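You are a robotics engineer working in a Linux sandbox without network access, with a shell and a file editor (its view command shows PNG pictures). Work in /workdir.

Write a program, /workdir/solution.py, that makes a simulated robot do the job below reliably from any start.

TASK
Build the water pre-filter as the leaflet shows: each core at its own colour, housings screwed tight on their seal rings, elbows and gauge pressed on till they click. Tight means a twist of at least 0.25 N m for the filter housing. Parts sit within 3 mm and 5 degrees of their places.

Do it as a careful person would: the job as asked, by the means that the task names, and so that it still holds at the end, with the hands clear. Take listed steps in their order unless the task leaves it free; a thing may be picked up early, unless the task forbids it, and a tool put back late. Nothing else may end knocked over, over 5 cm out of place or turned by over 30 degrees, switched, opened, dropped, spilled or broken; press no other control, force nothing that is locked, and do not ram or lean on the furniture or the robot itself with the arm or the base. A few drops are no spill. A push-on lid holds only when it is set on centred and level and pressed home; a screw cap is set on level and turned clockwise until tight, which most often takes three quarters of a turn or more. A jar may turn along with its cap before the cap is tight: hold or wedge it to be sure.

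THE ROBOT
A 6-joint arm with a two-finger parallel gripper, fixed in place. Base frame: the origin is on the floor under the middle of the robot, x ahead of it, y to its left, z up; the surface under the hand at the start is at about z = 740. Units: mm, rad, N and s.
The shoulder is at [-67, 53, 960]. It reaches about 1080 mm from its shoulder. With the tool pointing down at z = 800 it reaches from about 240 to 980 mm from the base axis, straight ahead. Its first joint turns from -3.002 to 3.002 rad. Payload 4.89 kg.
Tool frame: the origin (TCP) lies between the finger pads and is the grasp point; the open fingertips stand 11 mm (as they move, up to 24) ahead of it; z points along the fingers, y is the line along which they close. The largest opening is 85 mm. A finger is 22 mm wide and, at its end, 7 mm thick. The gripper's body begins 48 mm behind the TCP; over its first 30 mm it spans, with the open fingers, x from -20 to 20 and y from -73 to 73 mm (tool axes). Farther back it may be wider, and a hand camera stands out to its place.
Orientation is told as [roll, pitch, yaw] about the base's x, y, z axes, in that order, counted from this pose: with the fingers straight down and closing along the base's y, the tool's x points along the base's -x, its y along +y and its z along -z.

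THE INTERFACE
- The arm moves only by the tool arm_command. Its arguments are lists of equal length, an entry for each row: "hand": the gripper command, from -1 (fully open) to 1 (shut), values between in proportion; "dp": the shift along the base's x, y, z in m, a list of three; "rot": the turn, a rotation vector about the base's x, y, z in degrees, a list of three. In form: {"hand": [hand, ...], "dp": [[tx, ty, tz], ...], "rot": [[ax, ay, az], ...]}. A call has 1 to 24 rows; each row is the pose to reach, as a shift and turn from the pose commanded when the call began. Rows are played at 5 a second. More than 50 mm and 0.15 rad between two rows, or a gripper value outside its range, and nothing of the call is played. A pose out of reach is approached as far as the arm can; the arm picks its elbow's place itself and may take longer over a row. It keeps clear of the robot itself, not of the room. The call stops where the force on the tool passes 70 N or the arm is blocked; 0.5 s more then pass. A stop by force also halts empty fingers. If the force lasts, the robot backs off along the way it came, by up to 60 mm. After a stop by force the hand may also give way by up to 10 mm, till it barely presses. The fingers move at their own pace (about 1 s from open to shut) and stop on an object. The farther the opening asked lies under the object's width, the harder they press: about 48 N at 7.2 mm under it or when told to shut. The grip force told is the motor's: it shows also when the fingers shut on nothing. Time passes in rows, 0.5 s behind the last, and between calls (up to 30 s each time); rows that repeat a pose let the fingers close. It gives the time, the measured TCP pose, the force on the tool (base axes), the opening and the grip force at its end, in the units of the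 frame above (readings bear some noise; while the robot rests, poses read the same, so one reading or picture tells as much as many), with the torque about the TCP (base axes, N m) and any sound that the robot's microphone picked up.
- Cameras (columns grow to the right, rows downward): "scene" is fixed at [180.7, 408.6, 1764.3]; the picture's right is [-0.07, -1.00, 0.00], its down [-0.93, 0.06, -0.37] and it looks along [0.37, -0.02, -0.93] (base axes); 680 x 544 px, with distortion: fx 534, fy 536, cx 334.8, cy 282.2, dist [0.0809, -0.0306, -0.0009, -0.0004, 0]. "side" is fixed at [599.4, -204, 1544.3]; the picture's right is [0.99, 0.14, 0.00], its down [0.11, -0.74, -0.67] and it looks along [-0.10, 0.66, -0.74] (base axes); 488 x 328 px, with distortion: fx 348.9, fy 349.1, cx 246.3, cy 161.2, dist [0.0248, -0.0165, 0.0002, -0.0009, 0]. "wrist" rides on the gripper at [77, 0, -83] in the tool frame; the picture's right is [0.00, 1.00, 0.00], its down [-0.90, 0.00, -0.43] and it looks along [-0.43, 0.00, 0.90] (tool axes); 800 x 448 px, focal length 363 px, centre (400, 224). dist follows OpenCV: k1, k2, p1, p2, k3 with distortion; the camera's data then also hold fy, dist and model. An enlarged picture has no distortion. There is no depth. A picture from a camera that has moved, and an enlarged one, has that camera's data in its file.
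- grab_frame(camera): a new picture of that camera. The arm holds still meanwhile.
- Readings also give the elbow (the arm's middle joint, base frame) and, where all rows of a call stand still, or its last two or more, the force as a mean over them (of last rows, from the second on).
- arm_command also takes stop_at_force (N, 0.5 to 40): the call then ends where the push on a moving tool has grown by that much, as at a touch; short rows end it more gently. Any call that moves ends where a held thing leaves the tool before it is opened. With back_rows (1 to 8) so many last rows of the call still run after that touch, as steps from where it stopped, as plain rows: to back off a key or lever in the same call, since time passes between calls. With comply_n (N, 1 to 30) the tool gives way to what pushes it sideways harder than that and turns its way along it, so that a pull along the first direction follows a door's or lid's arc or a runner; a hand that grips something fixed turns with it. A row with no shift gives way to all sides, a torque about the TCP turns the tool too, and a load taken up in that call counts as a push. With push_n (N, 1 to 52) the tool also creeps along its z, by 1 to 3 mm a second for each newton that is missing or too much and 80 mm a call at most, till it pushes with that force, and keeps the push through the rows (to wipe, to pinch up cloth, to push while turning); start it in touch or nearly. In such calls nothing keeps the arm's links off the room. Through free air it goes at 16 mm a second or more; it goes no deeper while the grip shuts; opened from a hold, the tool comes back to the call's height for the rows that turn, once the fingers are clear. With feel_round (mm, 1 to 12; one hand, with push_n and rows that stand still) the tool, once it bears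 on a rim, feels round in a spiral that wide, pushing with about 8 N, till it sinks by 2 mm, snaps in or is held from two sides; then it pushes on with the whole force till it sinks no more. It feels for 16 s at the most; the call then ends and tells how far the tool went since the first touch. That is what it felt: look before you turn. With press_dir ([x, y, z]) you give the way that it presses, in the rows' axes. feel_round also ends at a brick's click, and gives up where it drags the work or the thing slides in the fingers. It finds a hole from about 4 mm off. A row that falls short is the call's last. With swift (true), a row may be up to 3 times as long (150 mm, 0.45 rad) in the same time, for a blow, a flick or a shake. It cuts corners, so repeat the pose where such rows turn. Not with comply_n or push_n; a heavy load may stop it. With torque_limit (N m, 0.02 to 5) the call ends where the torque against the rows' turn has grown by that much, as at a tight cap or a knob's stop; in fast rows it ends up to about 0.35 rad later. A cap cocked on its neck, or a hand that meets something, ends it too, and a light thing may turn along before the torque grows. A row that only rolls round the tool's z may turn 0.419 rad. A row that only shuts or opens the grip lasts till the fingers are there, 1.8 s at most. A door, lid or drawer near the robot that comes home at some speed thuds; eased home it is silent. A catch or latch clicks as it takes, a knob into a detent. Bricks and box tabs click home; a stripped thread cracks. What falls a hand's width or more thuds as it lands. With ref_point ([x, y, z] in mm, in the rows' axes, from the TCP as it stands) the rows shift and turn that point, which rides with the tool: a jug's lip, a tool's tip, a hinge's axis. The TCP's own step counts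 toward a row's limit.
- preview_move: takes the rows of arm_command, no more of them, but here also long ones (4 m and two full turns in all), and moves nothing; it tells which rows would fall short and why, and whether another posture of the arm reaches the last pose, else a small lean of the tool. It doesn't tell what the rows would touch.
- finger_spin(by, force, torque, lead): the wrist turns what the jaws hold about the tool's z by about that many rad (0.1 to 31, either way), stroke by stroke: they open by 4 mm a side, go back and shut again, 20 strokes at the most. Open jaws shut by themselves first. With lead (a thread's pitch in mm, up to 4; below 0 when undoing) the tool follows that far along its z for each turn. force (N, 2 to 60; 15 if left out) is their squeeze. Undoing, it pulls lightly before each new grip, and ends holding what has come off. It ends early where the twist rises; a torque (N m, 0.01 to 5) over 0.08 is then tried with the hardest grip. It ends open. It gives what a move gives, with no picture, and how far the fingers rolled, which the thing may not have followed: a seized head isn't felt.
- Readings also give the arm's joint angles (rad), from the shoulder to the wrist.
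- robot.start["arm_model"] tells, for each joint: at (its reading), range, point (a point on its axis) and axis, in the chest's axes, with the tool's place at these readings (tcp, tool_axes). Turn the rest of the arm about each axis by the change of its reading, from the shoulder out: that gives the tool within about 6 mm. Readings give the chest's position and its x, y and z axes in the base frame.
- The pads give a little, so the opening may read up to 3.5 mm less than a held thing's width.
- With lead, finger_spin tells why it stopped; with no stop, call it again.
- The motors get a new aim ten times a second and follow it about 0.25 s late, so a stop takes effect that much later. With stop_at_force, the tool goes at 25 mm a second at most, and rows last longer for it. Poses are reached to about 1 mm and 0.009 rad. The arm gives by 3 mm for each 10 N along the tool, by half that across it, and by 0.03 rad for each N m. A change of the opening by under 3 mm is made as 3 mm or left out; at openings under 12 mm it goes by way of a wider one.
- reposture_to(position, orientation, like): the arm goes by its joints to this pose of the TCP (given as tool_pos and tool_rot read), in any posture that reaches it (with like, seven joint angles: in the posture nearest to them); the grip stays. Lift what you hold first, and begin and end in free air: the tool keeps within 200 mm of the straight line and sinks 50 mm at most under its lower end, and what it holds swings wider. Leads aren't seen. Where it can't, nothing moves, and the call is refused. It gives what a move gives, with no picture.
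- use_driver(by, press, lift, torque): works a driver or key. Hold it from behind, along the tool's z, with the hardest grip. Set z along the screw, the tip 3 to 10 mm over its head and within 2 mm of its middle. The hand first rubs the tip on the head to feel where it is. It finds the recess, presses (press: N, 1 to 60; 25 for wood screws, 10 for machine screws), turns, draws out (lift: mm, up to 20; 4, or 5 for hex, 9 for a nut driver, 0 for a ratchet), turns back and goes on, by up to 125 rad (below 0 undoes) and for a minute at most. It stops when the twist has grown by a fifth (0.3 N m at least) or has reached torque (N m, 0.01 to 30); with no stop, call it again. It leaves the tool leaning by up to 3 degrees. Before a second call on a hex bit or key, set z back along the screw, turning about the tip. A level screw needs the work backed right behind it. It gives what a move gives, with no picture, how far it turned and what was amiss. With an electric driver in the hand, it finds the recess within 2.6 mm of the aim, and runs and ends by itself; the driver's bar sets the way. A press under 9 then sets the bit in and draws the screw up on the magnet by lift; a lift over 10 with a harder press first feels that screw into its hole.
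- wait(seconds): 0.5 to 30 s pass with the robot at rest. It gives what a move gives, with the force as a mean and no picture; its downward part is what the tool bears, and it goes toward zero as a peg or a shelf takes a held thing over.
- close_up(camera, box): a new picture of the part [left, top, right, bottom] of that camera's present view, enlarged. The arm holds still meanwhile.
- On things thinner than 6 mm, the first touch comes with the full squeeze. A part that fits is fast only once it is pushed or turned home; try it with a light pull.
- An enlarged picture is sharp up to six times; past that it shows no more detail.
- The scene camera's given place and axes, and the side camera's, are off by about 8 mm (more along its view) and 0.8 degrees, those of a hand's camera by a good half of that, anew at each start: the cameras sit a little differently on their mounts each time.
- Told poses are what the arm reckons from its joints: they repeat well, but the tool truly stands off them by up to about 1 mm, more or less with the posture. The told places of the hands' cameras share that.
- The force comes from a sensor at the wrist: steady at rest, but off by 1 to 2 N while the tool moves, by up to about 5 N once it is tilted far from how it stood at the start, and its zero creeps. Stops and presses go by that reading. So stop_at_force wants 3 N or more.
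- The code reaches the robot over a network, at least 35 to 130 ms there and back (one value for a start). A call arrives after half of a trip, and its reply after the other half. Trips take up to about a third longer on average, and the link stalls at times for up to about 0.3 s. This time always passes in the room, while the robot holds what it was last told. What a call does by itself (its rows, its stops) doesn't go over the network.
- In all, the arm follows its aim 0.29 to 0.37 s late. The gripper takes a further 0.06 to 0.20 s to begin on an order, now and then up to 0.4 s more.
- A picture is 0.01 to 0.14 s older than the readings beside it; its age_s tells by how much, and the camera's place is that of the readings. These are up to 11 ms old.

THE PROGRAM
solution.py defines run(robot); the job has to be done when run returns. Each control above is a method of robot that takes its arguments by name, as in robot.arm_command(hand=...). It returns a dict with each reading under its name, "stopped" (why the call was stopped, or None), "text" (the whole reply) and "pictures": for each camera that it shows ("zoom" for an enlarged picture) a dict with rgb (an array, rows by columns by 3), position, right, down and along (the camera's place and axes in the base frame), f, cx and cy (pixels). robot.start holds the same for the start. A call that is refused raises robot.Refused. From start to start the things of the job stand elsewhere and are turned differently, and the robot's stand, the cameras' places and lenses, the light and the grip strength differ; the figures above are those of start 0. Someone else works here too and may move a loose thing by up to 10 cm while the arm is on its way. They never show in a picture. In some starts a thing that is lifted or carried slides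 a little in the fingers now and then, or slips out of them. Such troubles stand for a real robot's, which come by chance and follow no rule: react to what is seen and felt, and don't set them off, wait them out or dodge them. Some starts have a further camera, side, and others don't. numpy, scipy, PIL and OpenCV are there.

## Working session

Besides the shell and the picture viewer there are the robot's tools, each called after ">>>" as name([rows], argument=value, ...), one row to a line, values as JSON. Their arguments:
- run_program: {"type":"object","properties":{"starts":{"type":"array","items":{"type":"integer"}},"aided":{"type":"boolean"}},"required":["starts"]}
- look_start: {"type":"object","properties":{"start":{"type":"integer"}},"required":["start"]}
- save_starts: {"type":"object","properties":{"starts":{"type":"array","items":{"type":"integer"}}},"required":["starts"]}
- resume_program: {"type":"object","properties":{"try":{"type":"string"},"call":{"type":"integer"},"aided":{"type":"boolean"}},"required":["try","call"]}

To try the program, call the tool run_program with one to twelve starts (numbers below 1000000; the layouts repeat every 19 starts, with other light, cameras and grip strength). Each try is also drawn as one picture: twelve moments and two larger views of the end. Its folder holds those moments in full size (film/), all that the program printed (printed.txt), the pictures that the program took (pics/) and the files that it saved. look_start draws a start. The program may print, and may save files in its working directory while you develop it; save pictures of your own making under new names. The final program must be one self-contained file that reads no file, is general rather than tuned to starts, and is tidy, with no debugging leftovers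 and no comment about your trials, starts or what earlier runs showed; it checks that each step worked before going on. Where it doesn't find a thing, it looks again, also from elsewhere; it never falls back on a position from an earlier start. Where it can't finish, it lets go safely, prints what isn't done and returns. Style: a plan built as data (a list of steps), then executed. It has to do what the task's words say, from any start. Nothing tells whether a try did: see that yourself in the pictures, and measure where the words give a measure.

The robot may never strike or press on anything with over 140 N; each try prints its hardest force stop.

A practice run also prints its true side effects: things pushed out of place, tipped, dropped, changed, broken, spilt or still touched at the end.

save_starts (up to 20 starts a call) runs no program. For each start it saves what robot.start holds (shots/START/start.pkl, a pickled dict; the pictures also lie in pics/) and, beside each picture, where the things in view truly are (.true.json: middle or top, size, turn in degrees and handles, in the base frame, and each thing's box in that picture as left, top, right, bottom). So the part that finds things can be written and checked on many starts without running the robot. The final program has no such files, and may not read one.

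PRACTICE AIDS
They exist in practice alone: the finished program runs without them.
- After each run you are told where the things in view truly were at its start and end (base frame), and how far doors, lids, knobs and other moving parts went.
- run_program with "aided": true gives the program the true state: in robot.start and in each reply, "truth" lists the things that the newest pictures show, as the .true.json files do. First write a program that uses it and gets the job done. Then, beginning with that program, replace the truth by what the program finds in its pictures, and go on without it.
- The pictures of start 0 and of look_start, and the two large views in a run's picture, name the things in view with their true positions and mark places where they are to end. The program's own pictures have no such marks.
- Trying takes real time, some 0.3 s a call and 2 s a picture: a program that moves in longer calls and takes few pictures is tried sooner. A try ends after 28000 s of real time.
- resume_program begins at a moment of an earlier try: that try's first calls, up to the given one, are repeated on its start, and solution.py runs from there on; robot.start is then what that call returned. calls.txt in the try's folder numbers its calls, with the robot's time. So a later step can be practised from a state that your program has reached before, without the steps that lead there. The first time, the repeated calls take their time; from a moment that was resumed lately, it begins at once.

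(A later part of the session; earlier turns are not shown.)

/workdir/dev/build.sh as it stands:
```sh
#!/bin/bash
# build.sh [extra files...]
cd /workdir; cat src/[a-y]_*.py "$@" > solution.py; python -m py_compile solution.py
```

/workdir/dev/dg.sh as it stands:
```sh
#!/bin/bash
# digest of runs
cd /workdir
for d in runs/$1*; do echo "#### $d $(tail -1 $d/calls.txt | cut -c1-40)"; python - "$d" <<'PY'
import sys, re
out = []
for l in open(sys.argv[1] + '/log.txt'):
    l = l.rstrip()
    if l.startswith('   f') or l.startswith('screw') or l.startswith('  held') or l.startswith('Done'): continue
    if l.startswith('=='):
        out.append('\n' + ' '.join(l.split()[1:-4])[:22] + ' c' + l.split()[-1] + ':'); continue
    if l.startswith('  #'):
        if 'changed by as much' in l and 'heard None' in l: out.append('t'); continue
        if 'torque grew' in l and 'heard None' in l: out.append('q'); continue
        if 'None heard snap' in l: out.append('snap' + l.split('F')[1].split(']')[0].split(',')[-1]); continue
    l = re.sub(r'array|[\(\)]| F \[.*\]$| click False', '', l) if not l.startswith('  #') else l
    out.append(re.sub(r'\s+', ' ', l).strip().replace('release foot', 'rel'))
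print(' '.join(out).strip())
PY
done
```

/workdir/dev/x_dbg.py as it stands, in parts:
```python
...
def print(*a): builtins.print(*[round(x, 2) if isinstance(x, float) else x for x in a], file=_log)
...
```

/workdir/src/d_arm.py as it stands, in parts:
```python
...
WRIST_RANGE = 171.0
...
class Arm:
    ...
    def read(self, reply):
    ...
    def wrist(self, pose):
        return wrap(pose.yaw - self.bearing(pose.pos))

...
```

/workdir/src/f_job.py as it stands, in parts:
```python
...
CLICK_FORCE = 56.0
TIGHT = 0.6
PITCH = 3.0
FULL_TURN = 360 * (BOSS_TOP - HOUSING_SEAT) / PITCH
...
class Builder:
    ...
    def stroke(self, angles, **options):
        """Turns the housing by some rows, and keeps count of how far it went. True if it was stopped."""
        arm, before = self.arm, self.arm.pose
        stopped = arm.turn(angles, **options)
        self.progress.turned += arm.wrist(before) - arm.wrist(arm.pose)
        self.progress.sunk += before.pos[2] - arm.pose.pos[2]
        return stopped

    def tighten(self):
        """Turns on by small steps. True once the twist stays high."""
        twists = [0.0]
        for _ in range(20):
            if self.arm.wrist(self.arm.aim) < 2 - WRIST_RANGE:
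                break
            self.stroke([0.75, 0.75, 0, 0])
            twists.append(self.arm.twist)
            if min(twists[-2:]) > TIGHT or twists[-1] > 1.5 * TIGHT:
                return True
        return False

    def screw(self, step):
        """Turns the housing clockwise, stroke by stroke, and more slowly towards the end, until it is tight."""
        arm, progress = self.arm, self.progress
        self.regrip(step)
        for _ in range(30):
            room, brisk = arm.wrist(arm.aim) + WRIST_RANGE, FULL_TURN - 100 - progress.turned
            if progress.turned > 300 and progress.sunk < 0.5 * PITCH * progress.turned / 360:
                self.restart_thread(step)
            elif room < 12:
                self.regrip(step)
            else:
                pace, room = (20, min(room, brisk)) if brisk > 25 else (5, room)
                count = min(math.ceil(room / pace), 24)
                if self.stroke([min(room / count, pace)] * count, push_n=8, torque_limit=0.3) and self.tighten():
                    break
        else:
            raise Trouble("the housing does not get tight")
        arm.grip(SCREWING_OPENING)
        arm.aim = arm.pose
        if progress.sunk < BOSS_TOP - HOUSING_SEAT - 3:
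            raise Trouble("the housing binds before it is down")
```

>>> resume_program(try="020_start52", call=371, aided=true)

```text
start 52: the program ran to its end; ended at 870 s after 69 calls; force stops 0; side effects: none; picture: runs/023_start52/film.png
truly, at the start (base frame, mm): filter manifold middle [519.0, 474.0, 774.0], turned -170.0 degrees; seal ring middle [255.0, 721.0, 754.0], turned -29.0 degrees; white filter core middle [312.0, 827.0, 786.0], turned -29.0 degrees; seal ring middle [321.0, 685.0, 754.0], turned -29.0 degrees; orange filter core middle [378.0, 791.0, 786.0], turned -29.0 degrees; seal ring middle [386.0, 649.0, 754.0], turned -29.0 degrees; black filter core middle [444.0, 755.0, 786.0], turned -29.0 degrees; filter housing middle [785.0, 382.0, 794.0], turned -45.0 degrees; filter housing middle [891.0, 382.0, 794.0], turned -45.0 degrees; filter housing middle [891.0, 276.0, 794.0], turned -45.0 degrees; elbow fitting middle [788.0, 258.0, 761.0], turned -45.0 degrees; elbow fitting middle [831.0, 215.0, 761.0], turned -45.0 degrees; pressure gauge middle [737.0, 313.0, 762.0], turned -45.0 degrees; filter core tray middle [368.0, 773.0, 748.0], turned -29.0 degrees
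truly, at the end (base frame, mm): filter manifold middle [520.0, 474.0, 774.0], turned -170.0 degrees; seal ring middle [441.0, 449.0, 776.0], turned 85.0 degrees; white filter core middle [603.0, 478.0, 830.0], turned 172.0 degrees; seal ring middle [523.0, 464.0, 776.0], turned -152.0 degrees; orange filter core middle [522.0, 463.0, 830.0], turned -153.0 degrees; seal ring middle [602.0, 477.0, 776.0], turned -167.0 degrees; black filter core middle [441.0, 449.0, 830.0], turned -161.0 degrees; filter housing middle [786.0, 380.0, 794.0], turned -38.0 degrees; filter housing middle [522.0, 463.0, 829.0], turned -133.0 degrees; filter housing middle [603.0, 477.0, 829.0], turned -141.0 degrees; elbow fitting middle [788.0, 258.0, 761.0], turned -45.0 degrees; elbow fitting middle [831.0, 215.0, 761.0], turned -45.0 degrees; pressure gauge middle [737.0, 313.0, 762.0], turned -45.0 degrees; filter core tray middle [368.0, 773.0, 748.0], turned -29.0 degrees; filter housing tray middle [856.0, 346.0, 748.0], turned -45.0 degrees; pre-filter leaflet middle [820.0, 749.0, 873.0], turned -45.0 degrees
regrip [522.0, 463.0, 830.0] -146.0 0 [522.6 462.5 884. ]
regrip [522.0, 463.0, 830.0] -123.0 0 [522.5 462.6 883.7]
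regrip [522.0, 463.0, 830.0] -123.0 0 [522.5 462.5 883.7]
regrip [522.0, 463.0, 838.0] -123.0 0 [521.7 462.9 884.6]
regrip [522.0, 463.0, 836.0] -104.0 0 [522.6 463.4 881.3]
regrip [522.0, 463.0, 833.0] -85.0 0 [521.7 462.8 878.5]
regrip [522.0, 463.0, 830.0] -65.0 0 [521.5 462.8 875.1]
end [522.0, 463.0, 829.0] -133.0 0 [521.4 463.4 874.5]
```

```bash
cd /workdir; grep -v '^regrip\|^end' runs/023*/log.txt | cut -c1-170
```

```text
screw 0.0 0.0 before; now 0.07 [-2.  -1.2  8.1]
  # 20 stopped in row 7: the force on the tool changed by as much as was aske heard None [522.4, 463.2, 890.1] F [0.2, 0.1, 0.0] op 57.2
  # 21 stopped in row 5: the force on the tool changed by as much as was aske heard None [522.4, 463.1, 890.1] F [-1.1, 2.8, 0.1] op 57.2
screw 0.0 0.0 before; now 0.03 [-2.8  1.9  6.3]
screw 341.02 3.0 before; now 0.02 [-1.6  2.1  6.4]
screw 681.84 5.9 before; now 0.01 [-2.8  2.3  8. ]
screw 979.74 8.7 before; now 0.02 [-3.3  1.7  8.7]
  # 54 stopped in row 15: the torque grew by the amount asked; the commanded  heard None [522.0, 463.2, 874.6] F [0.5, -0.9, 0.7] op 57.2
screw 1022.66 9.0 before; now -0.31 [ 0.5 -0.9  0.7]
screw 1086.33 9.5 before; now 0.24 [ 0.6  -0.26  0.95]
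screw 1086.73 9.5 before; now 0.34 [ 0.28 -0.18  0.69]
screw 1087.94 9.5 before; now 0.43 [ 0.23 -0.47  0.81]
screw 1089.32 9.5 before; now 0.56 [-0.01 -0.22  0.67]
screw 1090.65 9.5 before; now 0.43 [ 0.36 -0.53  0.5 ]
screw 1092.02 9.5 before; now 0.36 [0.23 0.13 0.44]
screw 1093.98 9.5 before; now 0.35 [ 0.49 -0.6   0.49]
screw 1095.34 9.5 before; now 0.25 [ 0.55 -0.39  0.53]
screw 1097.12 9.5 before; now 0.31 [0.21 0.06 0.61]
screw 1098.56 9.5 before; now 0.27 [ 0.06 -0.12  0.56]
screw 1100.17 9.4 before; now 0.16 [ 0.15 -0.3   0.53]
screw 1101.39 9.4 before; now 0.69 [ 0.27 -0.19  0.71]
screw 1102.47 9.5 before; now 0.68 [ 0.42 -0.4   0.82]
```

```bash
cd /workdir; python - <<'EOF'
def sub(path, old, new):
    s = open(path).read()
    assert s.count(old) == 1, (path, old, s.count(old))
    open(path, 'w').write(s.replace(old, new))
s = open('src/f_job.py').read()
a, b = s.index('    def tighten'), s.index('    def screw')
s = s[:a] + '''    def tighten(self):
        """Turns on by small steps, in which the pads may slip now and then. True once the twist is high enough."""
        twists = [0.0, 0.0]
        while len(twists) < 22 and self.arm.wrist(self.arm.aim) > 2 - WRIST_RANGE:
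            self.stroke([0.75, 0.75, 0, 0])
            twists = sorted(twists + [self.arm.twist])
            if twists[-2] > 2.2 * TIGHT or twists[-1] > 3.3 * TIGHT:
                break
        return twists[-2] > 1.6 * TIGHT or twists[-1] > 3.3 * TIGHT

''' + s[b:]
s = s.replace("TIGHT = 0.6\n", "TIGHT = 0.25\n")
open('src/f_job.py', 'w').write(s)
EOF
dev/build.sh dev/x_dbg.py
```

```text
(no output)
```

>>> run_program(starts=[42,49,50,51,53,39])

```text
start 42: the program ran to its end; ended at 1101 s after 552 calls; force stops 0; side effects: none; picture: runs/024_start42/film.png
truly, at the start (base frame, mm): filter manifold middle [434.0, 587.0, 774.0], turned 25.0 degrees; seal ring middle [118.0, 811.0, 754.0], turned -48.0 degrees; white filter core middle [207.0, 890.0, 786.0], turned -48.0 degrees; seal ring middle [167.0, 755.0, 754.0], turned -48.0 degrees; orange filter core middle [257.0, 834.0, 786.0], turned -48.0 degrees; seal ring middle [217.0, 698.0, 754.0], turned -48.0 degrees; black filter core middle [307.0, 778.0, 786.0], turned -48.0 degrees; filter housing middle [643.0, 453.0, 794.0], turned -45.0 degrees; filter housing middle [750.0, 453.0, 794.0], turned -45.0 degrees; filter housing middle [750.0, 346.0, 794.0], turned -45.0 degrees; elbow fitting middle [647.0, 329.0, 761.0], turned -45.0 degrees; elbow fitting middle [689.0, 286.0, 761.0], turned -45.0 degrees; pressure gauge middle [595.0, 383.0, 762.0], turned -45.0 degrees
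truly, at the end (base frame, mm): filter manifold middle [430.0, 583.0, 774.0], turned 25.0 degrees; seal ring middle [426.0, 593.0, 776.0], turned -16.0 degrees; white filter core middle [352.0, 559.0, 830.0], turned 9.0 degrees; seal ring middle [501.0, 628.0, 776.0], turned -26.0 degrees; orange filter core middle [426.0, 593.0, 830.0], turned 0.0 degrees; seal ring middle [351.0, 559.0, 776.0], turned -119.0 degrees; black filter core middle [500.0, 628.0, 830.0], turned 3.0 degrees; filter housing middle [426.0, 593.0, 829.0], turned 12.0 degrees; filter housing middle [352.0, 558.0, 829.0], turned 84.0 degrees; filter housing middle [500.0, 628.0, 829.0], turned 47.0 degrees; elbow fitting middle [553.0, 658.0, 785.0], turned 25.0 degrees; elbow fitting middle [294.0, 536.0, 785.0], turned 26.0 degrees; pressure gauge middle [320.0, 493.0, 786.0], turned 25.0 degrees

start 49: the program ran to its end; ended at 325 s after 181 calls; force stops 1, the hardest at 70 N; side effects: none; picture: runs/024_start49/film.png
truly, at the start (base frame, mm): filter manifold middle [509.0, 528.0, 774.0], turned 21.0 degrees; seal ring middle [190.0, 833.0, 754.0], turned -51.0 degrees; white filter core middle [283.0, 909.0, 786.0], turned -51.0 degrees; seal ring middle [238.0, 775.0, 754.0], turned -51.0 degrees; orange filter core middle [331.0, 851.0, 786.0], turned -51.0 degrees; seal ring middle [285.0, 717.0, 754.0], turned -51.0 degrees; black filter core middle [378.0, 793.0, 786.0], turned -51.0 degrees; filter housing middle [714.0, 453.0, 794.0], turned -45.0 degrees; filter housing middle [820.0, 453.0, 794.0], turned -45.0 degrees; filter housing middle [820.0, 346.0, 794.0], turned -45.0 degrees; elbow fitting middle [717.0, 329.0, 761.0], turned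 -45.0 degrees; elbow fitting middle [760.0, 286.0, 761.0], turned -45.0 degrees; pressure gauge middle [666.0, 383.0, 762.0], turned -45.0 degrees; filter core tray middle [315.0, 838.0, 748.0], turned -51.0 degrees
truly, at the end (base frame, mm): filter manifold middle [509.0, 528.0, 774.0], turned 21.0 degrees; seal ring middle [422.0, 516.0, 786.0], turned 13.0 degrees; white filter core middle [284.0, 910.0, 786.0], turned -50.0 degrees; seal ring middle [453.0, 597.0, 742.0], turned 162.0 degrees; orange filter core middle [332.0, 852.0, 786.0], turned -50.0 degrees; seal ring middle [426.0, 512.0, 794.0], turned -103.0 degrees; black filter core middle [379.0, 794.0, 786.0], turned -50.0 degrees; filter housing middle [714.0, 453.0, 794.0], turned -45.0 degrees; filter housing middle [820.0, 453.0, 794.0], turned -45.0 degrees; filter housing middle [820.0, 346.0, 794.0], turned -45.0 degrees; elbow fitting middle [717.0, 329.0, 761.0], turned -45.0 degrees; elbow fitting middle [760.0, 286.0, 761.0], turned -45.0 degrees; pressure gauge middle [666.0, 383.0, 762.0], turned -45.0 degrees; filter core tray middle [317.0, 840.0, 748.0], turned -50.0 degrees; pre-filter leaflet middle [749.0, 820.0, 873.0], turned -45.0 degrees

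start 50: the program ran to its end; ended at 1029 s after 527 calls; force stops 0; side effects: none; picture: runs/024_start50/film.png
truly, at the start (base frame, mm): filter manifold middle [473.0, 529.0, 774.0], turned 47.0 degrees; seal ring middle [174.0, 804.0, 754.0], turned -46.0 degrees; white filter core middle [260.0, 887.0, 786.0], turned -46.0 degrees; seal ring middle [226.0, 750.0, 754.0], turned -46.0 degrees; orange filter core middle [312.0, 833.0, 786.0], turned -46.0 degrees; seal ring middle [278.0, 696.0, 754.0], turned -46.0 degrees; black filter core middle [364.0, 779.0, 786.0], turned -46.0 degrees; filter housing middle [679.0, 417.0, 794.0], turned -45.0 degrees; filter housing middle [785.0, 417.0, 794.0], turned -45.0 degrees; filter housing middle [785.0, 311.0, 794.0], turned -45.0 degrees; elbow fitting middle [682.0, 293.0, 761.0], turned -45.0 degrees; elbow fitting middle [725.0, 251.0, 761.0], turned -45.0 degrees; pressure gauge middle [631.0, 348.0, 762.0], turned -45.0 degrees
truly, at the end (base frame, mm): filter manifold middle [471.0, 527.0, 774.0], turned 48.0 degrees; seal ring middle [519.0, 595.0, 776.0], turned 17.0 degrees; white filter core middle [407.0, 474.0, 830.0], turned 23.0 degrees; seal ring middle [408.0, 474.0, 776.0], turned 37.0 degrees; orange filter core middle [462.0, 535.0, 830.0], turned 30.0 degrees; seal ring middle [463.0, 535.0, 776.0], turned -3.0 degrees; black filter core middle [518.0, 595.0, 830.0], turned 31.0 degrees; filter housing middle [463.0, 534.0, 829.0], turned 62.0 degrees; filter housing middle [408.0, 474.0, 829.0], turned 36.0 degrees; filter housing middle [518.0, 595.0, 829.0], turned 73.0 degrees; elbow fitting middle [363.0, 432.0, 785.0], turned 47.0 degrees; elbow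 fitting middle [556.0, 643.0, 785.0], turned 47.0 degrees; pressure gauge middle [404.0, 401.0, 786.0], turned 47.0 degrees

start 51: the program ran to its end; ended at 229 s after 116 calls; force stops 0; side effects: none; picture: runs/024_start51/film.png
truly, at the start (base frame, mm): filter manifold middle [505.0, 644.0, 774.0], turned -34.0 degrees; seal ring middle [119.0, 852.0, 754.0], turned -53.0 degrees; white filter core middle [215.0, 924.0, 786.0], turned -53.0 degrees; seal ring middle [165.0, 792.0, 754.0], turned -53.0 degrees; orange filter core middle [260.0, 865.0, 786.0], turned -53.0 degrees; seal ring middle [210.0, 732.0, 754.0], turned -53.0 degrees; black filter core middle [305.0, 805.0, 786.0], turned -53.0 degrees; filter housing middle [643.0, 453.0, 794.0], turned -45.0 degrees; filter housing middle [750.0, 453.0, 794.0], turned -45.0 degrees; filter housing middle [750.0, 346.0, 794.0], turned -45.0 degrees; elbow fitting middle [647.0, 329.0, 761.0], turned -45.0 degrees; elbow fitting middle [689.0, 286.0, 761.0], turned -45.0 degrees; pressure gauge middle [595.0, 383.0, 762.0], turned -45.0 degrees; filter housing tray middle [714.0, 417.0, 748.0], turned -45.0 degrees
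truly, at the end (base frame, mm): filter manifold middle [505.0, 644.0, 774.0], turned -34.0 degrees; seal ring middle [505.0, 766.0, 742.0], turned -32.0 degrees; white filter core middle [215.0, 924.0, 786.0], turned -53.0 degrees; seal ring middle [146.0, 785.0, 754.0], turned -55.0 degrees; orange filter core middle [260.0, 865.0, 786.0], turned -53.0 degrees; seal ring middle [210.0, 732.0, 754.0], turned -53.0 degrees; black filter core middle [306.0, 805.0, 786.0], turned -53.0 degrees; filter housing middle [643.0, 453.0, 794.0], turned -45.0 degrees; filter housing middle [750.0, 453.0, 794.0], turned -45.0 degrees; filter housing middle [750.0, 346.0, 794.0], turned -45.0 degrees; elbow fitting middle [647.0, 329.0, 761.0], turned -45.0 degrees; elbow fitting middle [689.0, 286.0, 761.0], turned -45.0 degrees; pressure gauge middle [595.0, 383.0, 762.0], turned -45.0 degrees; pre-filter leaflet middle [679.0, 820.0, 873.0], turned -45.0 degrees; filter core tray middle [244.0, 853.0, 748.0], turned -53.0 degrees

start 53: the program ran to its end; ended at 1117 s after 558 calls; force stops 0; side effects: none; picture: runs/024_start53/film.png
truly, at the start (base frame, mm): filter manifold middle [436.0, 564.0, 774.0], turned 98.0 degrees; seal ring middle [116.0, 791.0, 754.0], turned -23.0 degrees; white filter core middle [163.0, 901.0, 786.0], turned -23.0 degrees; seal ring middle [184.0, 761.0, 754.0], turned -23.0 degrees; orange filter core middle [232.0, 871.0, 786.0], turned -23.0 degrees; seal ring middle [253.0, 731.0, 754.0], turned -23.0 degrees; black filter core middle [301.0, 841.0, 786.0], turned -23.0 degrees; filter housing middle [643.0, 453.0, 794.0], turned -45.0 degrees; filter housing middle [750.0, 453.0, 794.0], turned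 -45.0 degrees; filter housing middle [750.0, 346.0, 794.0], turned -45.0 degrees; elbow fitting middle [647.0, 329.0, 761.0], turned -45.0 degrees; elbow fitting middle [689.0, 286.0, 761.0], turned -45.0 degrees; pressure gauge middle [595.0, 383.0, 762.0], turned -45.0 degrees; filter housing tray middle [714.0, 417.0, 748.0], turned -45.0 degrees
truly, at the end (base frame, mm): filter manifold middle [434.0, 563.0, 774.0], turned 98.0 degrees; seal ring middle [435.0, 481.0, 776.0], turned 75.0 degrees; white filter core middle [435.0, 480.0, 830.0], turned 89.0 degrees; seal ring middle [424.0, 562.0, 776.0], turned 96.0 degrees; orange filter core middle [423.0, 561.0, 830.0], turned 94.0 degrees; seal ring middle [413.0, 643.0, 776.0], turned 68.0 degrees; black filter core middle [412.0, 642.0, 830.0], turned 99.0 degrees; filter housing middle [434.0, 480.0, 829.0], turned 95.0 degrees; filter housing middle [412.0, 643.0, 829.0], turned 112.0 degrees; filter housing middle [423.0, 561.0, 829.0], turned 121.0 degrees; elbow fitting middle [399.0, 702.0, 785.0], turned 98.0 degrees; elbow fitting middle [438.0, 419.0, 785.0], turned 98.0 degrees; pressure gauge middle [488.0, 431.0, 786.0], turned 98.0 degrees; filter housing tray middle [714.0, 417.0, 748.0], turned -45.0 degrees

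start 39: the program ran to its end; ended at 468 s after 242 calls; force stops 0; side effects: none; picture: runs/024_start39/film.png
truly, at the start (base frame, mm): filter manifold middle [542.0, 538.0, 774.0], turned 15.0 degrees; seal ring middle [178.0, 775.0, 754.0], turned -51.0 degrees; white filter core middle [272.0, 850.0, 786.0], turned -51.0 degrees; seal ring middle [225.0, 717.0, 754.0], turned -51.0 degrees; orange filter core middle [319.0, 792.0, 786.0], turned -51.0 degrees; seal ring middle [272.0, 658.0, 754.0], turned -51.0 degrees; black filter core middle [366.0, 733.0, 786.0], turned -51.0 degrees; filter housing middle [714.0, 382.0, 794.0], turned -45.0 degrees; filter housing middle [820.0, 382.0, 794.0], turned -45.0 degrees; filter housing middle [820.0, 276.0, 794.0], turned -45.0 degrees; elbow fitting middle [717.0, 258.0, 761.0], turned -45.0 degrees; elbow fitting middle [760.0, 215.0, 761.0], turned -45.0 degrees; pressure gauge middle [666.0, 313.0, 762.0], turned -45.0 degrees
truly, at the end (base frame, mm): filter manifold middle [542.0, 538.0, 774.0], turned 15.0 degrees; seal ring middle [460.0, 528.0, 776.0], turned -16.0 degrees; white filter core middle [272.0, 850.0, 786.0], turned -51.0 degrees; seal ring middle [204.0, 715.0, 751.0], turned -31.0 degrees; orange filter core middle [319.0, 792.0, 786.0], turned -51.0 degrees; seal ring middle [539.0, 549.0, 776.0], turned -14.0 degrees; black filter core middle [366.0, 733.0, 786.0], turned -51.0 degrees; filter housing middle [714.0, 382.0, 794.0], turned -45.0 degrees; filter housing middle [820.0, 382.0, 794.0], turned -45.0 degrees; filter housing middle [820.0, 276.0, 794.0], turned -45.0 degrees; elbow fitting middle [717.0, 258.0, 761.0], turned -45.0 degrees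; elbow fitting middle [760.0, 215.0, 761.0], turned -45.0 degrees; pressure gauge middle [666.0, 313.0, 762.0], turned -45.0 degrees; filter core tray middle [303.0, 779.0, 748.0], turned -51.0 degrees
```

```bash
cd /workdir; dev/dg.sh 024
```

```text
#### runs/024_start39 242 467.9 s arm_command
seal ring at the white c9: rel 47.45 on [ 0.61, -0.66, -0.16], 1.1, 0.5 
seal ring at the orang c40: # 55 stopped in row 7: the held thing left the tool; the commanded pose is heard None [200.7, 719.0, 924.0] F [0.2, 0.6, 0.9] op 0.0 !! TROUBLE 'the part is not in the fingers', call 56 rel 159.78 rel 47.21 on [ 0.14, -0.56, -0.31], 1.2, 0.3 
seal ring at the black c92: !! TROUBLE 'the part is no longer where it was', call 108 !! TROUBLE 'the part is no longer where it was', call 138 !! TROUBLE 'the part is no longer where it was', call 165 !! TROUBLE 'the part is no longer where it was', call 189 !! TROUBLE 'the part is no longer where it was', call 214 !! TROUBLE 'the part is no longer where it was', call 240 Stopped, as the part is no longer where it was. Not done: seal ring at the black label, white core, orange core, black core, housing over the white core, housing over the orange core, housing over the black core, elbow at IN, elbow at OUT, pressure gauge.
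#### runs/024_start42 552 1100.8 s arm_command
seal ring at the white c9: rel 46.46 on [ 0.02, 0.2 , -0.29], 1.2, 0.6 
seal ring at the orang c42: rel 46.81 on [ 0.65, -0.12, -0.39], 1.0, 0.5 
seal ring at the black c72: rel 46.42 on [ 0.41, -0.53, -0.35], 1.0, 0.3 
white core c105: t rel 46.18 on [-0.22, -0.04, -0.99], 0.2, 0.1 
orange core c142: t # 173 stopped in row 12: it sank and bears again, or is held from two sides; heard None [430.4, 595.6, 864.1] F [-0.5, 0.2, 1.3] op 35.3 t rel 46.69 on [ 0.27, -0.45, -1.08], 0.1, -0.2 
black core c179: t rel 47.71 on [-0.61, -0.31, -1. ], 0.1, 0.0 
housing over the white c210: !! TROUBLE 'the part is no longer where it was', call 222 t rel 47.18 q screwed 1086.54 8.9 
housing over the orang c291: t rel 47.15 q screwed 1093.0 9.2 
housing over the black c356: t rel 47.03 q screwed 1088.18 9.6 
elbow at IN c417: t snap 37.3 rel 27.45 on [ 0.21, 0.04, -0.61], 0.5, 0.7 click True 
elbow at OUT c460: t # 488 stopped in row 12: it sank and bears again, or is held from two sides; heard None [553.4, 658.3, 810.1] F [-0.6, 0.8, 1.1] op 28.0 t snap 31.3 rel 27.32 on [1.96, 0.2 , 0.22], 2.9, 0.2 click True 
pressure gauge c508: t # 534 stopped in row 12: it sank and bears again, or is held from two sides; heard None [320.0, 492.3, 812.0] F [-0.4, -0.1, 1.0] op 35.3 t snap 31.1 rel 27.74 on [ 0.27, -0.23, -0.42], 0.4, 0.0 click True
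#### runs/024_start49 181 325.4 s arm_command
seal ring at the white c9: # 34 stopped in row 2: the held thing left the tool; the commanded pose is heard None [404.8, 502.1, 822.3] F [-0.2, -0.2, 0.0] op 0.0 t rel 50.01 on None !! TROUBLE 'the part does not sit home', call 41 on None # 66 stopped in row 8: the held thing left the tool; the commanded pose is heard thud [323.4, 624.1, 926.2] F [0.2, 0.5, 0.0] op 0.0 !! TROUBLE 'the part is not in the fingers', call 67 rel 159.85 # 85 stopped in row 1: the force on the tool passed its limit at 70 N (the heard None [259.1, 714.8, 780.3] F [-0.4, -1.3, 4.6] op 0.0 !! TROUBLE 'the part is not in the fingers', call 85 rel 11.91 !! TROUBLE 'the part is not in the fingers', call 107 rel 11.79 t rel 53.1 on None !! TROUBLE 'the part does not sit home', call 153 on None !! TROUBLE 'the part is no longer where it was', call 179 Stopped, as the part is no longer where it was. Not done: seal ring at the white label, seal ring at the orange label, seal ring at the black label, white core, orange core, black core, housing over the white core, housing over the orange core, housing over the black core, elbow at IN, elbow at OUT, pressure gauge.
#### runs/024_start50 527 1028.6 s arm_command
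seal ring at the white c9: rel 46.29 on [ 0.48, -0.66, -0.33], 1.1, 0.3 
seal ring at the orang c39: rel 46.62 on [ 0.47, -0.13, -0.23], 1.1, 0.4 
seal ring at the black c70: rel 46.32 on [ 0.33, -0.76, -0.33], 1.1, 0.3 
white core c100: t rel 47.53 on [-0.55, 0.1 , -0.7 ], 0.1, -1.6 
orange core c135: t # 161 stopped in row 12: it sank and bears again, or is held from two sides; heard None [463.2, 537.3, 863.9] F [0.1, -0.3, 0.8] op 34.0 rel 45.4 on [-0.15, 0.49, -0.86], 0.2, -0.0 
black core c167: t # 193 stopped in row 12: it sank and bears again, or is held from two sides; heard None [518.6, 598.7, 864.0] F [0.7, -0.6, 1.3] op 34.4 t rel 46.12 on [-0.12, -0.38, -1.27], 0.2, -0.1 
housing over the white c199: t rel 47.57 q screwed 1093.73 9.4 
housing over the orang c266: t rel 47.75 q screwed 1097.64 9.4 
housing over the black c334: t rel 48.65 q screwed 1087.13 9.7 
elbow at IN c395: t # 421 stopped in row 12: it sank and bears again, or is held from two sides; heard None [363.5, 435.1, 810.7] F [1.2, -0.9, 1.5] op 28.1 t snap 29.1 rel 27.52 on [ 0.03, -0.04, -0.37], 0.6, 0.1 click True 
elbow at OUT c434: t snap 44.0 rel 26.47 on [ 1.94, -0.61, -0.11], 3.7, 0.2 click True 
pressure gauge c485: t snap 32.2 rel 27.72 on [ 0.04, 0.01, -0.42], 0.2, -0.2 click True
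#### runs/024_start51 116 228.7 s arm_command
seal ring at the white c9: # 30 stopped in row 1: the held thing left the tool; the commanded pose is heard None [423.4, 711.3, 922.7] F [0.3, 0.4, 0.2] op 0.0 !! TROUBLE 'the hand met something on its way down', call 30 rel 155.84 !! TROUBLE 'the part is not in the fingers', call 47 # 49 stopped in row 4: the held thing left the tool; the commanded pose is heard None [144.0, 804.5, 780.8] F [-0.1, 0.8, 0.2] op 0.0 rel 12.4 !! TROUBLE 'the part is no longer where it was', call 60 # 78 stopped in row 8: the held thing left the tool; the commanded pose is heard None [139.8, 785.2, 926.0] F [-0.1, 0.6, -0.6] op 0.0 !! TROUBLE 'the part is not in the fingers', call 79 rel 159.97 # 99 stopped in row 5: the held thing left the tool; the commanded pose is heard None [134.0, 770.5, 902.3] F [-0.3, 0.4, -0.3] op 0.0 !! TROUBLE 'the part is not in the fingers', call 100 rel 159.62 !! TROUBLE 'the part is no longer where it was', call 114 Stopped, as the part is no longer where it was. Not done: seal ring at the white label, seal ring at the orange label, seal ring at the black label, white core, orange core, black core, housing over the white core, housing over the orange core, housing over the black core, elbow at IN, elbow at OUT, pressure gauge.
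#### runs/024_start53 558 1117.3 s arm_command
seal ring at the white c9: rel 47.49 on [ 0.47, -0.71, 0.01], 1.1, 0.1 
seal ring at the orang c39: rel 47.62 on [ 0.39, -0.69, -0.23], 1.1, 0.4 
seal ring at the black c72: rel 46.88 on [-0. , -1.13, -0.29], 1.1, -0.0 
white core c103: t rel 47.16 on [-0.32, 0.29, -0.7 ], 0.2, 0.3 
orange core c148: rel 46.58 on [-0.44, -0.39, -0.39], 0.2, -0.6 
black core c183: rel 46.67 on [-0.25, 1.24, -0.72], 0.9, -1.4 
housing over the white c223: t rel 47.9 q screwed 1093.74 10.0 
housing over the orang c290: t rel 48.43 q screwed 1103.31 9.4 
housing over the black c360: t rel 47.54 q screwed 1086.67 9.5 
elbow at IN c423: t snap 22.1 rel 27.7 on [-0.03, -0.03, -0.13], 0.2, -0.2 click True 
elbow at OUT c463: t snap 22.9 rel 28.13 on [ 1.79, 0.06, -0.03], 3.3, 0.9 click True 
pressure gauge c506: t # 538 stopped in row 12: it sank and bears again, or is held from two sides; heard None [488.8, 430.4, 812.5] F [-0.4, -0.3, 2.2] op 35.3 t snap 36.8 rel 27.59 on [-0.03, -0.17, -0.25], 0.5, -0.0 click True
```

```bash
cd /workdir; for r in 024_start51 024_start49 024_start39 024_start50 024_start42 024_start53 020_start40 020_start52; do echo "## $r"; awk '/== white core/{exit} {print}' runs/$r/log.txt | grep 'RING recog\|held \[\|left the tool' | python -c "
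import sys,re
o=[]
for l in sys.stdin:
    if 'recog' in l: m=re.search(r'sup (\S+) \[(.*?)\]',l); o.append('r%.1f'%(float(m[2].split()[2])-740)+('' if float(m[1])>.7 else '(x)'))
    elif 'left' in l: o.append('SLIP\n')
    else:
        m=re.search(r'\[(.*?)\] \[(.*?)\] op (\S+) (\S+)',l); p=[float(x) for x in m[1].split()]; e=[float(x) for x in m[2].split()]
        o.append('[y%.1f z%.1f rx%.0f ry%.0f op%s %s]'%(p[1],p[2],e[0],e[1],m[3],m[4]))
print(' '.join(o))"; done
```

```text
## 024_start51
r12.7 r12.5 r12.3 [y-24.8 z-26.2 rx-1 ry-1 op6.1 51.0] [y-24.8 z-26.2 rx-1 ry-1 op6.1 51.1] SLIP
 r12.9 r12.7 r12.3 SLIP
 r10.1 r10.1(x) r12.6 r12.8 r12.3 SLIP
 r13.5 r12.7 r12.3 SLIP
 r12.3(x) r9.5 r7.7(x)
## 024_start49
r13.4 r12.5 r11.7 [y-25.2 z-26.2 rx-1 ry-1 op6.1 56.4] [y-25.1 z-26.2 rx-1 ry-1 op6.1 56.6] [y-25.1 z-26.0 rx-1 ry-1 op6.1 56.5] SLIP
 r14.0 r12.6 r12.0 [y-24.7 z-26.2 rx0 ry-0 op6.1 56.8] SLIP
 r14.5 r12.2 r11.8 r12.5 r12.2 r11.8 r11.5(x) r12.7 r12.1 r11.9 [y-25.1 z-25.1 rx1 ry0 op6.1 57.1] [y-25.1 z-25.4 rx1 ry1 op6.1 57.0] [y-25.1 z-24.9 rx1 ry-0 op6.1 57.1] r10.5(x) r10.5 r10.5(x)
## 024_start39
r12.6 r12.2 r11.6 [y-26.0 z-25.5 rx-0 ry-1 op6.1 58.5] [y-26.0 z-25.6 rx-0 ry-1 op6.1 57.2] [y-26.1 z-25.6 rx-1 ry-1 op6.1 58.3] r12.6 r12.1 r11.8 SLIP
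 r12.6 r12.2 r11.6 [y-26.1 z-26.1 rx-0 ry-1 op6.1 58.3] [y-26.0 z-26.0 rx-0 ry-1 op6.1 58.5] [y-26.0 z-25.8 rx-0 ry-1 op6.1 58.2] r10.6(x) r12.9(x) r10.7 r9.8(x) r10.4(x) r12.4(x) r10.6 r9.8(x) r10.6(x) r10.2(x) r12.6(x) r10.2 r8.7(x) r10.8(x) r12.4(x) r10.7 r8.8(x) r10.4(x) r12.4(x) r10.5 r9.0(x) r10.8(x) r12.5(x) r10.5 r9.0(x)
## 024_start50
r12.3 r12.2 r11.6 [y-25.6 z-26.4 rx-1 ry-0 op5.9 55.1] [y-25.8 z-26.9 rx-1 ry-1 op5.9 55.5] [y-25.7 z-26.6 rx-1 ry-1 op5.9 55.2] r12.2 r12.0 r11.8 [y-25.5 z-26.0 rx-0 ry-1 op5.9 54.9] [y-25.8 z-26.7 rx0 ry-1 op5.9 54.8] [y-25.7 z-26.3 rx-0 ry-1 op5.9 54.7] r12.7 r12.2 r11.8 [y-25.9 z-26.2 rx0 ry-0 op5.9 55.5] [y-26.0 z-26.4 rx0 ry-1 op5.9 55.0] [y-26.0 z-26.3 rx-0 ry-1 op5.9 55.7]
## 024_start42
r11.6 r11.5 r11.4 [y-26.8 z-26.2 rx0 ry-0 op5.9 45.1] [y-26.8 z-26.5 rx0 ry0 op5.9 45.1] [y-26.9 z-26.6 rx1 ry-0 op5.9 44.9] r12.5 r11.7 r11.4 [y-26.6 z-25.9 rx-0 ry-0 op5.9 44.9] [y-26.6 z-26.1 rx0 ry-1 op5.9 45.3] [y-26.6 z-25.9 rx-1 ry-1 op5.9 45.4] r12.3 r11.7 r11.2 [y-26.6 z-26.1 rx1 ry-0 op5.9 45.1] [y-26.8 z-26.6 rx1 ry-1 op5.9 45.4] [y-26.7 z-26.3 rx0 ry-2 op5.9 45.3]
## 024_start53
r12.2 r12.0 r11.7 [y-25.4 z-26.0 rx0 ry-1 op5.9 56.0] [y-25.4 z-26.1 rx0 ry-1 op5.9 56.2] [y-25.3 z-25.7 rx0 ry-1 op5.9 55.6] r12.3 r12.2 r11.8 [y-25.3 z-25.7 rx0 ry-1 op5.9 55.6] [y-25.4 z-25.7 rx0 ry-0 op5.9 55.6] [y-25.4 z-25.5 rx-0 ry-1 op5.9 55.8] r12.5 r11.7 r11.8 [y-25.4 z-26.0 rx0 ry-1 op5.9 56.0] [y-25.5 z-26.1 rx0 ry-1 op5.9 56.4] [y-25.5 z-26.0 rx-0 ry-1 op5.9 56.7]
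## 020_start40
r12.4 r12.2 r11.9 [y-25.9 z-27.5 rx1 ry0 op6.0 62.6] [y-25.9 z-27.6 rx2 ry-0 op5.6 62.3] [y-25.9 z-27.4 rx2 ry-0 op5.6 62.5] r12.9 r12.4 r12.0 [y-26.2 z-26.8 rx-0 ry-1 op6.0 62.7] [y-26.1 z-28.5 rx1 ry-0 op6.0 63.1] [y-26.1 z-28.6 rx2 ry-1 op6.0 63.3] r12.8 r12.4 r12.2 SLIP
 r13.5 r12.5 r11.9 [y-25.6 z-26.8 rx-1 ry-0 op5.6 63.1] [y-25.7 z-27.2 rx-1 ry-0 op5.6 63.3] [y-25.7 z-27.2 rx-1 ry-0 op5.6 62.2]
## 020_start52
r12.1 r12.5 r12.0 SLIP
 r12.9 r12.2 r11.9 [y-25.4 z-25.8 rx-0 ry-1 op6.1 59.1] [y-25.6 z-26.1 rx-1 ry-1 op6.1 59.3] [y-25.7 z-26.4 rx-1 ry-2 op6.1 58.9] r12.9 r12.1 r12.1 [y-25.6 z-26.0 rx-1 ry1 op6.1 59.2] [y-25.8 z-26.2 rx-1 ry1 op6.1 59.5] [y-25.8 z-26.1 rx-1 ry1 op6.1 58.7] r11.5 r12.2 r13.1 [y-24.9 z-25.0 rx-3 ry1 op5.5 58.7] [y-25.0 z-25.1 rx-4 ry1 op5.5 58.6] [y-25.0 z-25.2 rx-4 ry1 op5.5 58.3]
```

```bash
cd /workdir; grep -n 'RING recog' runs/024_start49/log.txt | cut -c1-110; cat dev/ov.py
```

```text
7:   f006_RING recognise sup 1.00 [189.31 833.49 753.39] d [ 0.25 -0.67  1.39] yaw 0.3 tilt 0.3
8:   f007_RING recognise sup 1.00 [189.33 832.69 752.55] d [ 0.02  0.2  -0.84] yaw 0.2 tilt 0.1
9:   f008_RING recognise sup 1.00 [189.24 831.5  751.71] d [ 0.33  0.52 -0.84] yaw 0.7 tilt 0.1
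33:   f023_RING recognise sup 1.00 [236.55 775.28 753.95] d [ 0.17 -1.15  1.95] yaw 0.6 tilt 0.5
34:   f024_RING recognise sup 1.00 [236.62 774.91 752.57] d [ 0.07  0.63 -1.39] yaw 0.6 tilt 0.2
35:   f025_RING recognise sup 1.00 [236.46 773.67 751.95] d [ 0.27  0.04 -0.62] yaw 0.6 tilt 0.2
41:   f027_RING recognise sup 0.91 [284.78 716.43 754.48] d [ 0.43 -1.78  2.48] yaw -1.2 tilt 0.3
42:   f028_RING recognise sup 0.92 [284.02 716.67 752.19] d [ 0.24  1.24 -2.29] yaw 0.8 tilt 0.1
43:   f029_RING recognise sup 0.96 [284.59 715.65 751.76] d [ 0.14  0.27 -0.44] yaw -1.4 tilt 0.1
47:   f030_RING recognise sup 0.93 [284.83 719.29 752.53] d [-0.55  0.14  0.53] yaw -0.6 tilt 0.3
48:   f031_RING recognise sup 0.94 [286.22 718.21 752.23] d [ 0.39 -0.07 -0.3 ] yaw 0.3 tilt 0.1
49:   f032_RING recognise sup 0.95 [287.23 717.37 751.79] d [ 0.15  0.44 -0.44] yaw -0.4 tilt 0.1
52:   f033_RING recognise sup 0.52 [287.43 737.99 751.46] d [ 0.37  0.26 -0.54] yaw 3.7 tilt 0.0
53:   f034_RING recognise sup 0.94 [287.37 716.9  752.67] d [ 0.03 -0.26  0.67] yaw -0.3 tilt 0.0
54:   f035_RING recognise sup 0.93 [287.73 715.81 752.15] d [ 0.37  0.91 -0.52] yaw 1.6 tilt 0.1
55:   f036_RING recognise sup 0.96 [288.84 715.6  751.89] d [-0.18  0.22 -0.26] yaw 1.0 tilt 0.2
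88:   f061_RING recognise sup 0.66 [455.16 589.5  750.49] d [-0.66  1.75 -1.51] yaw -0.7 tilt 0.1
89:   f062_RING recognise sup 0.71 [446.24 597.96 750.51] d [ 1.06 -0.2  -1.49] yaw -0.2 tilt 0.2
90:   f063_RING recognise sup 0.00 [451.24 596.96 750.51] d [0. 0. 0.] yaw -0.2 tilt 0.0
# ov.py run n n n ... : overlays of logged fits
exec(open('/workdir/dev/lib.py').read())
r=sorted(glob.glob(f'/workdir/runs/{sys.argv[1]}*'))[-1]; ims=[]
for n in sys.argv[2:]:
    f=glob.glob(f'{r}/f{int(n):03d}_*.vw')[0]; v=loadv(f[:-3]); e=v.extra; nm=f.split('/')[-1][5:-3]
    im=draw(v,[(globals()[nm],Pose(e[2],Rotation.from_quat(e[3])),(0,255,255))]) if nm!='X' else draw(v,[])
    ims.append(label(im,f'{n} {nm} {e[4]:.2f}'))
tile(ims,min(3,len(ims)),'/workdir/v/a.png',.66 if len(ims)>2 else 1)
```

```bash
cd /workdir; grep 'RING recog' runs/024_start39/log.txt | sed -n '9,17p' | cut -c1-120; grep 'RING recog' runs/024_start51/log.txt | cut -c1-120
```

```text
   f022_RING recognise sup 1.00 [271.73 656.34 751.64] d [ 0.21  0.19 -0.59] yaw 1.2 tilt 0.1
   f030_RING recognise sup 0.59 [203.62 714.45 750.56] d [-0.67  0.77 -1.44] yaw -4.6 tilt 0.1
   f031_RING recognise sup 0.41 [204.72 713.46 752.86] d [ 0.27 -0.43  0.86] yaw 3.3 tilt 0.1
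   f032_RING recognise sup 0.94 [203.31 714.52 750.71] d [ 0.17 -0.17 -1.29] yaw 1.0 tilt 0.4
   f033_RING recognise sup 0.69 [203.56 713.91 749.78] d [ 0.25  1.4  -0.93] yaw 1.5 tilt 0.2
   f034_RING recognise sup 0.58 [203.7  714.19 750.38] d [-1.04  1.95 -1.62] yaw -3.3 tilt 0.1
   f035_RING recognise sup 0.37 [204.42 713.5  752.43] d [-0.    0.35  0.43] yaw 0.5 tilt 0.1
   f037_RING recognise sup 0.95 [203.41 714.47 750.59] d [ 0.42  0.07 -1.41] yaw 1.6 tilt 0.4
   f038_RING recognise sup 0.70 [203.72 713.85 749.83] d [ 0.31  1.38 -0.77] yaw 2.6 tilt 0.2
   f006_RING recognise sup 1.00 [120.83 850.82 752.72] d [-0.11  0.06  0.72] yaw -0.2 tilt 0.1
   f007_RING recognise sup 1.00 [119.94 851.08 752.49] d [ 0.11  0.25 -0.23] yaw -0.9 tilt 0.1
   f008_RING recognise sup 1.00 [119.38 850.77 752.3 ] d [-0.14  0.12 -0.2 ] yaw 0.5 tilt 0.1
   f012_RING recognise sup 1.00 [165.81 790.93 752.94] d [-0.08 -0.28  0.94] yaw -0.1 tilt 0.2
   f013_RING recognise sup 1.00 [164.92 791.04 752.66] d [ 0.11  0.11 -0.29] yaw -0.2 tilt 0.1
   f014_RING recognise sup 1.00 [164.63 791.32 752.3 ] d [ 0.13  0.29 -0.35] yaw 0.1 tilt 0.1
   f015_RING recognise sup 0.91 [507.45 752.99 750.08] d [-0.98  2.32 -1.92] yaw 0.5 tilt 0.8
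   f016_RING recognise sup 0.00 [502.45 765.99 750.08] d [0. 0. 0.] yaw 0.5 tilt 0.0
   f017_RING recognise sup 1.00 [165.78 789.39 752.59] d [ 0.71 -0.32  0.59] yaw 0.9 tilt 0.3
   f018_RING recognise sup 1.00 [164.56 790.86 752.78] d [-0.22 -0.53  0.18] yaw 1.8 tilt 0.1
   f019_RING recognise sup 1.00 [164.23 790.48 752.27] d [ 0.1   0.47 -0.51] yaw 1.6 tilt 0.1
   f020_RING recognise sup 1.00 [152.63 789.05 753.48] d [-0.86 -0.19  1.48] yaw 0.6 tilt 0.1
   f021_RING recognise sup 1.00 [152.68 788.59 752.73] d [ 0.06  0.54 -0.75] yaw -0.1 tilt 0.1
   f022_RING recognise sup 1.00 [152.04 787.98 752.32] d [-0.22  0.25 -0.4 ] yaw -0.0 tilt 0.1
   f024_RING recognise sup 0.63 [147.31 784.27 752.3 ] d [-0.89 -0.06  0.3 ] yaw 2.5 tilt 0.1
   f025_RING recognise sup 0.94 [498.88 764.71 749.47] d [ 2.08 -0.31 -2.53] yaw -0.4 tilt 0.2
   f026_RING recognise sup 0.56 [502.97 765.79 747.69] d [ 1.09  0.08 -1.78] yaw -1.3 tilt 0.1
```

```bash
cd /workdir; python dev/ov.py 024_start49 8 29 32 && cp v/a.png v/b.png; python dev/ov.py 024_start39 30 32 33 && cp v/a.png v/c.png;  python dev/ov.py 024_start51 24 25 26; python -c "
import cv2,numpy as np
cv2.imwrite('v/a.png',np.vstack([cv2.imread(f'v/{n}.png') for n in 'bca']))"
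```

```text
(no output)
```

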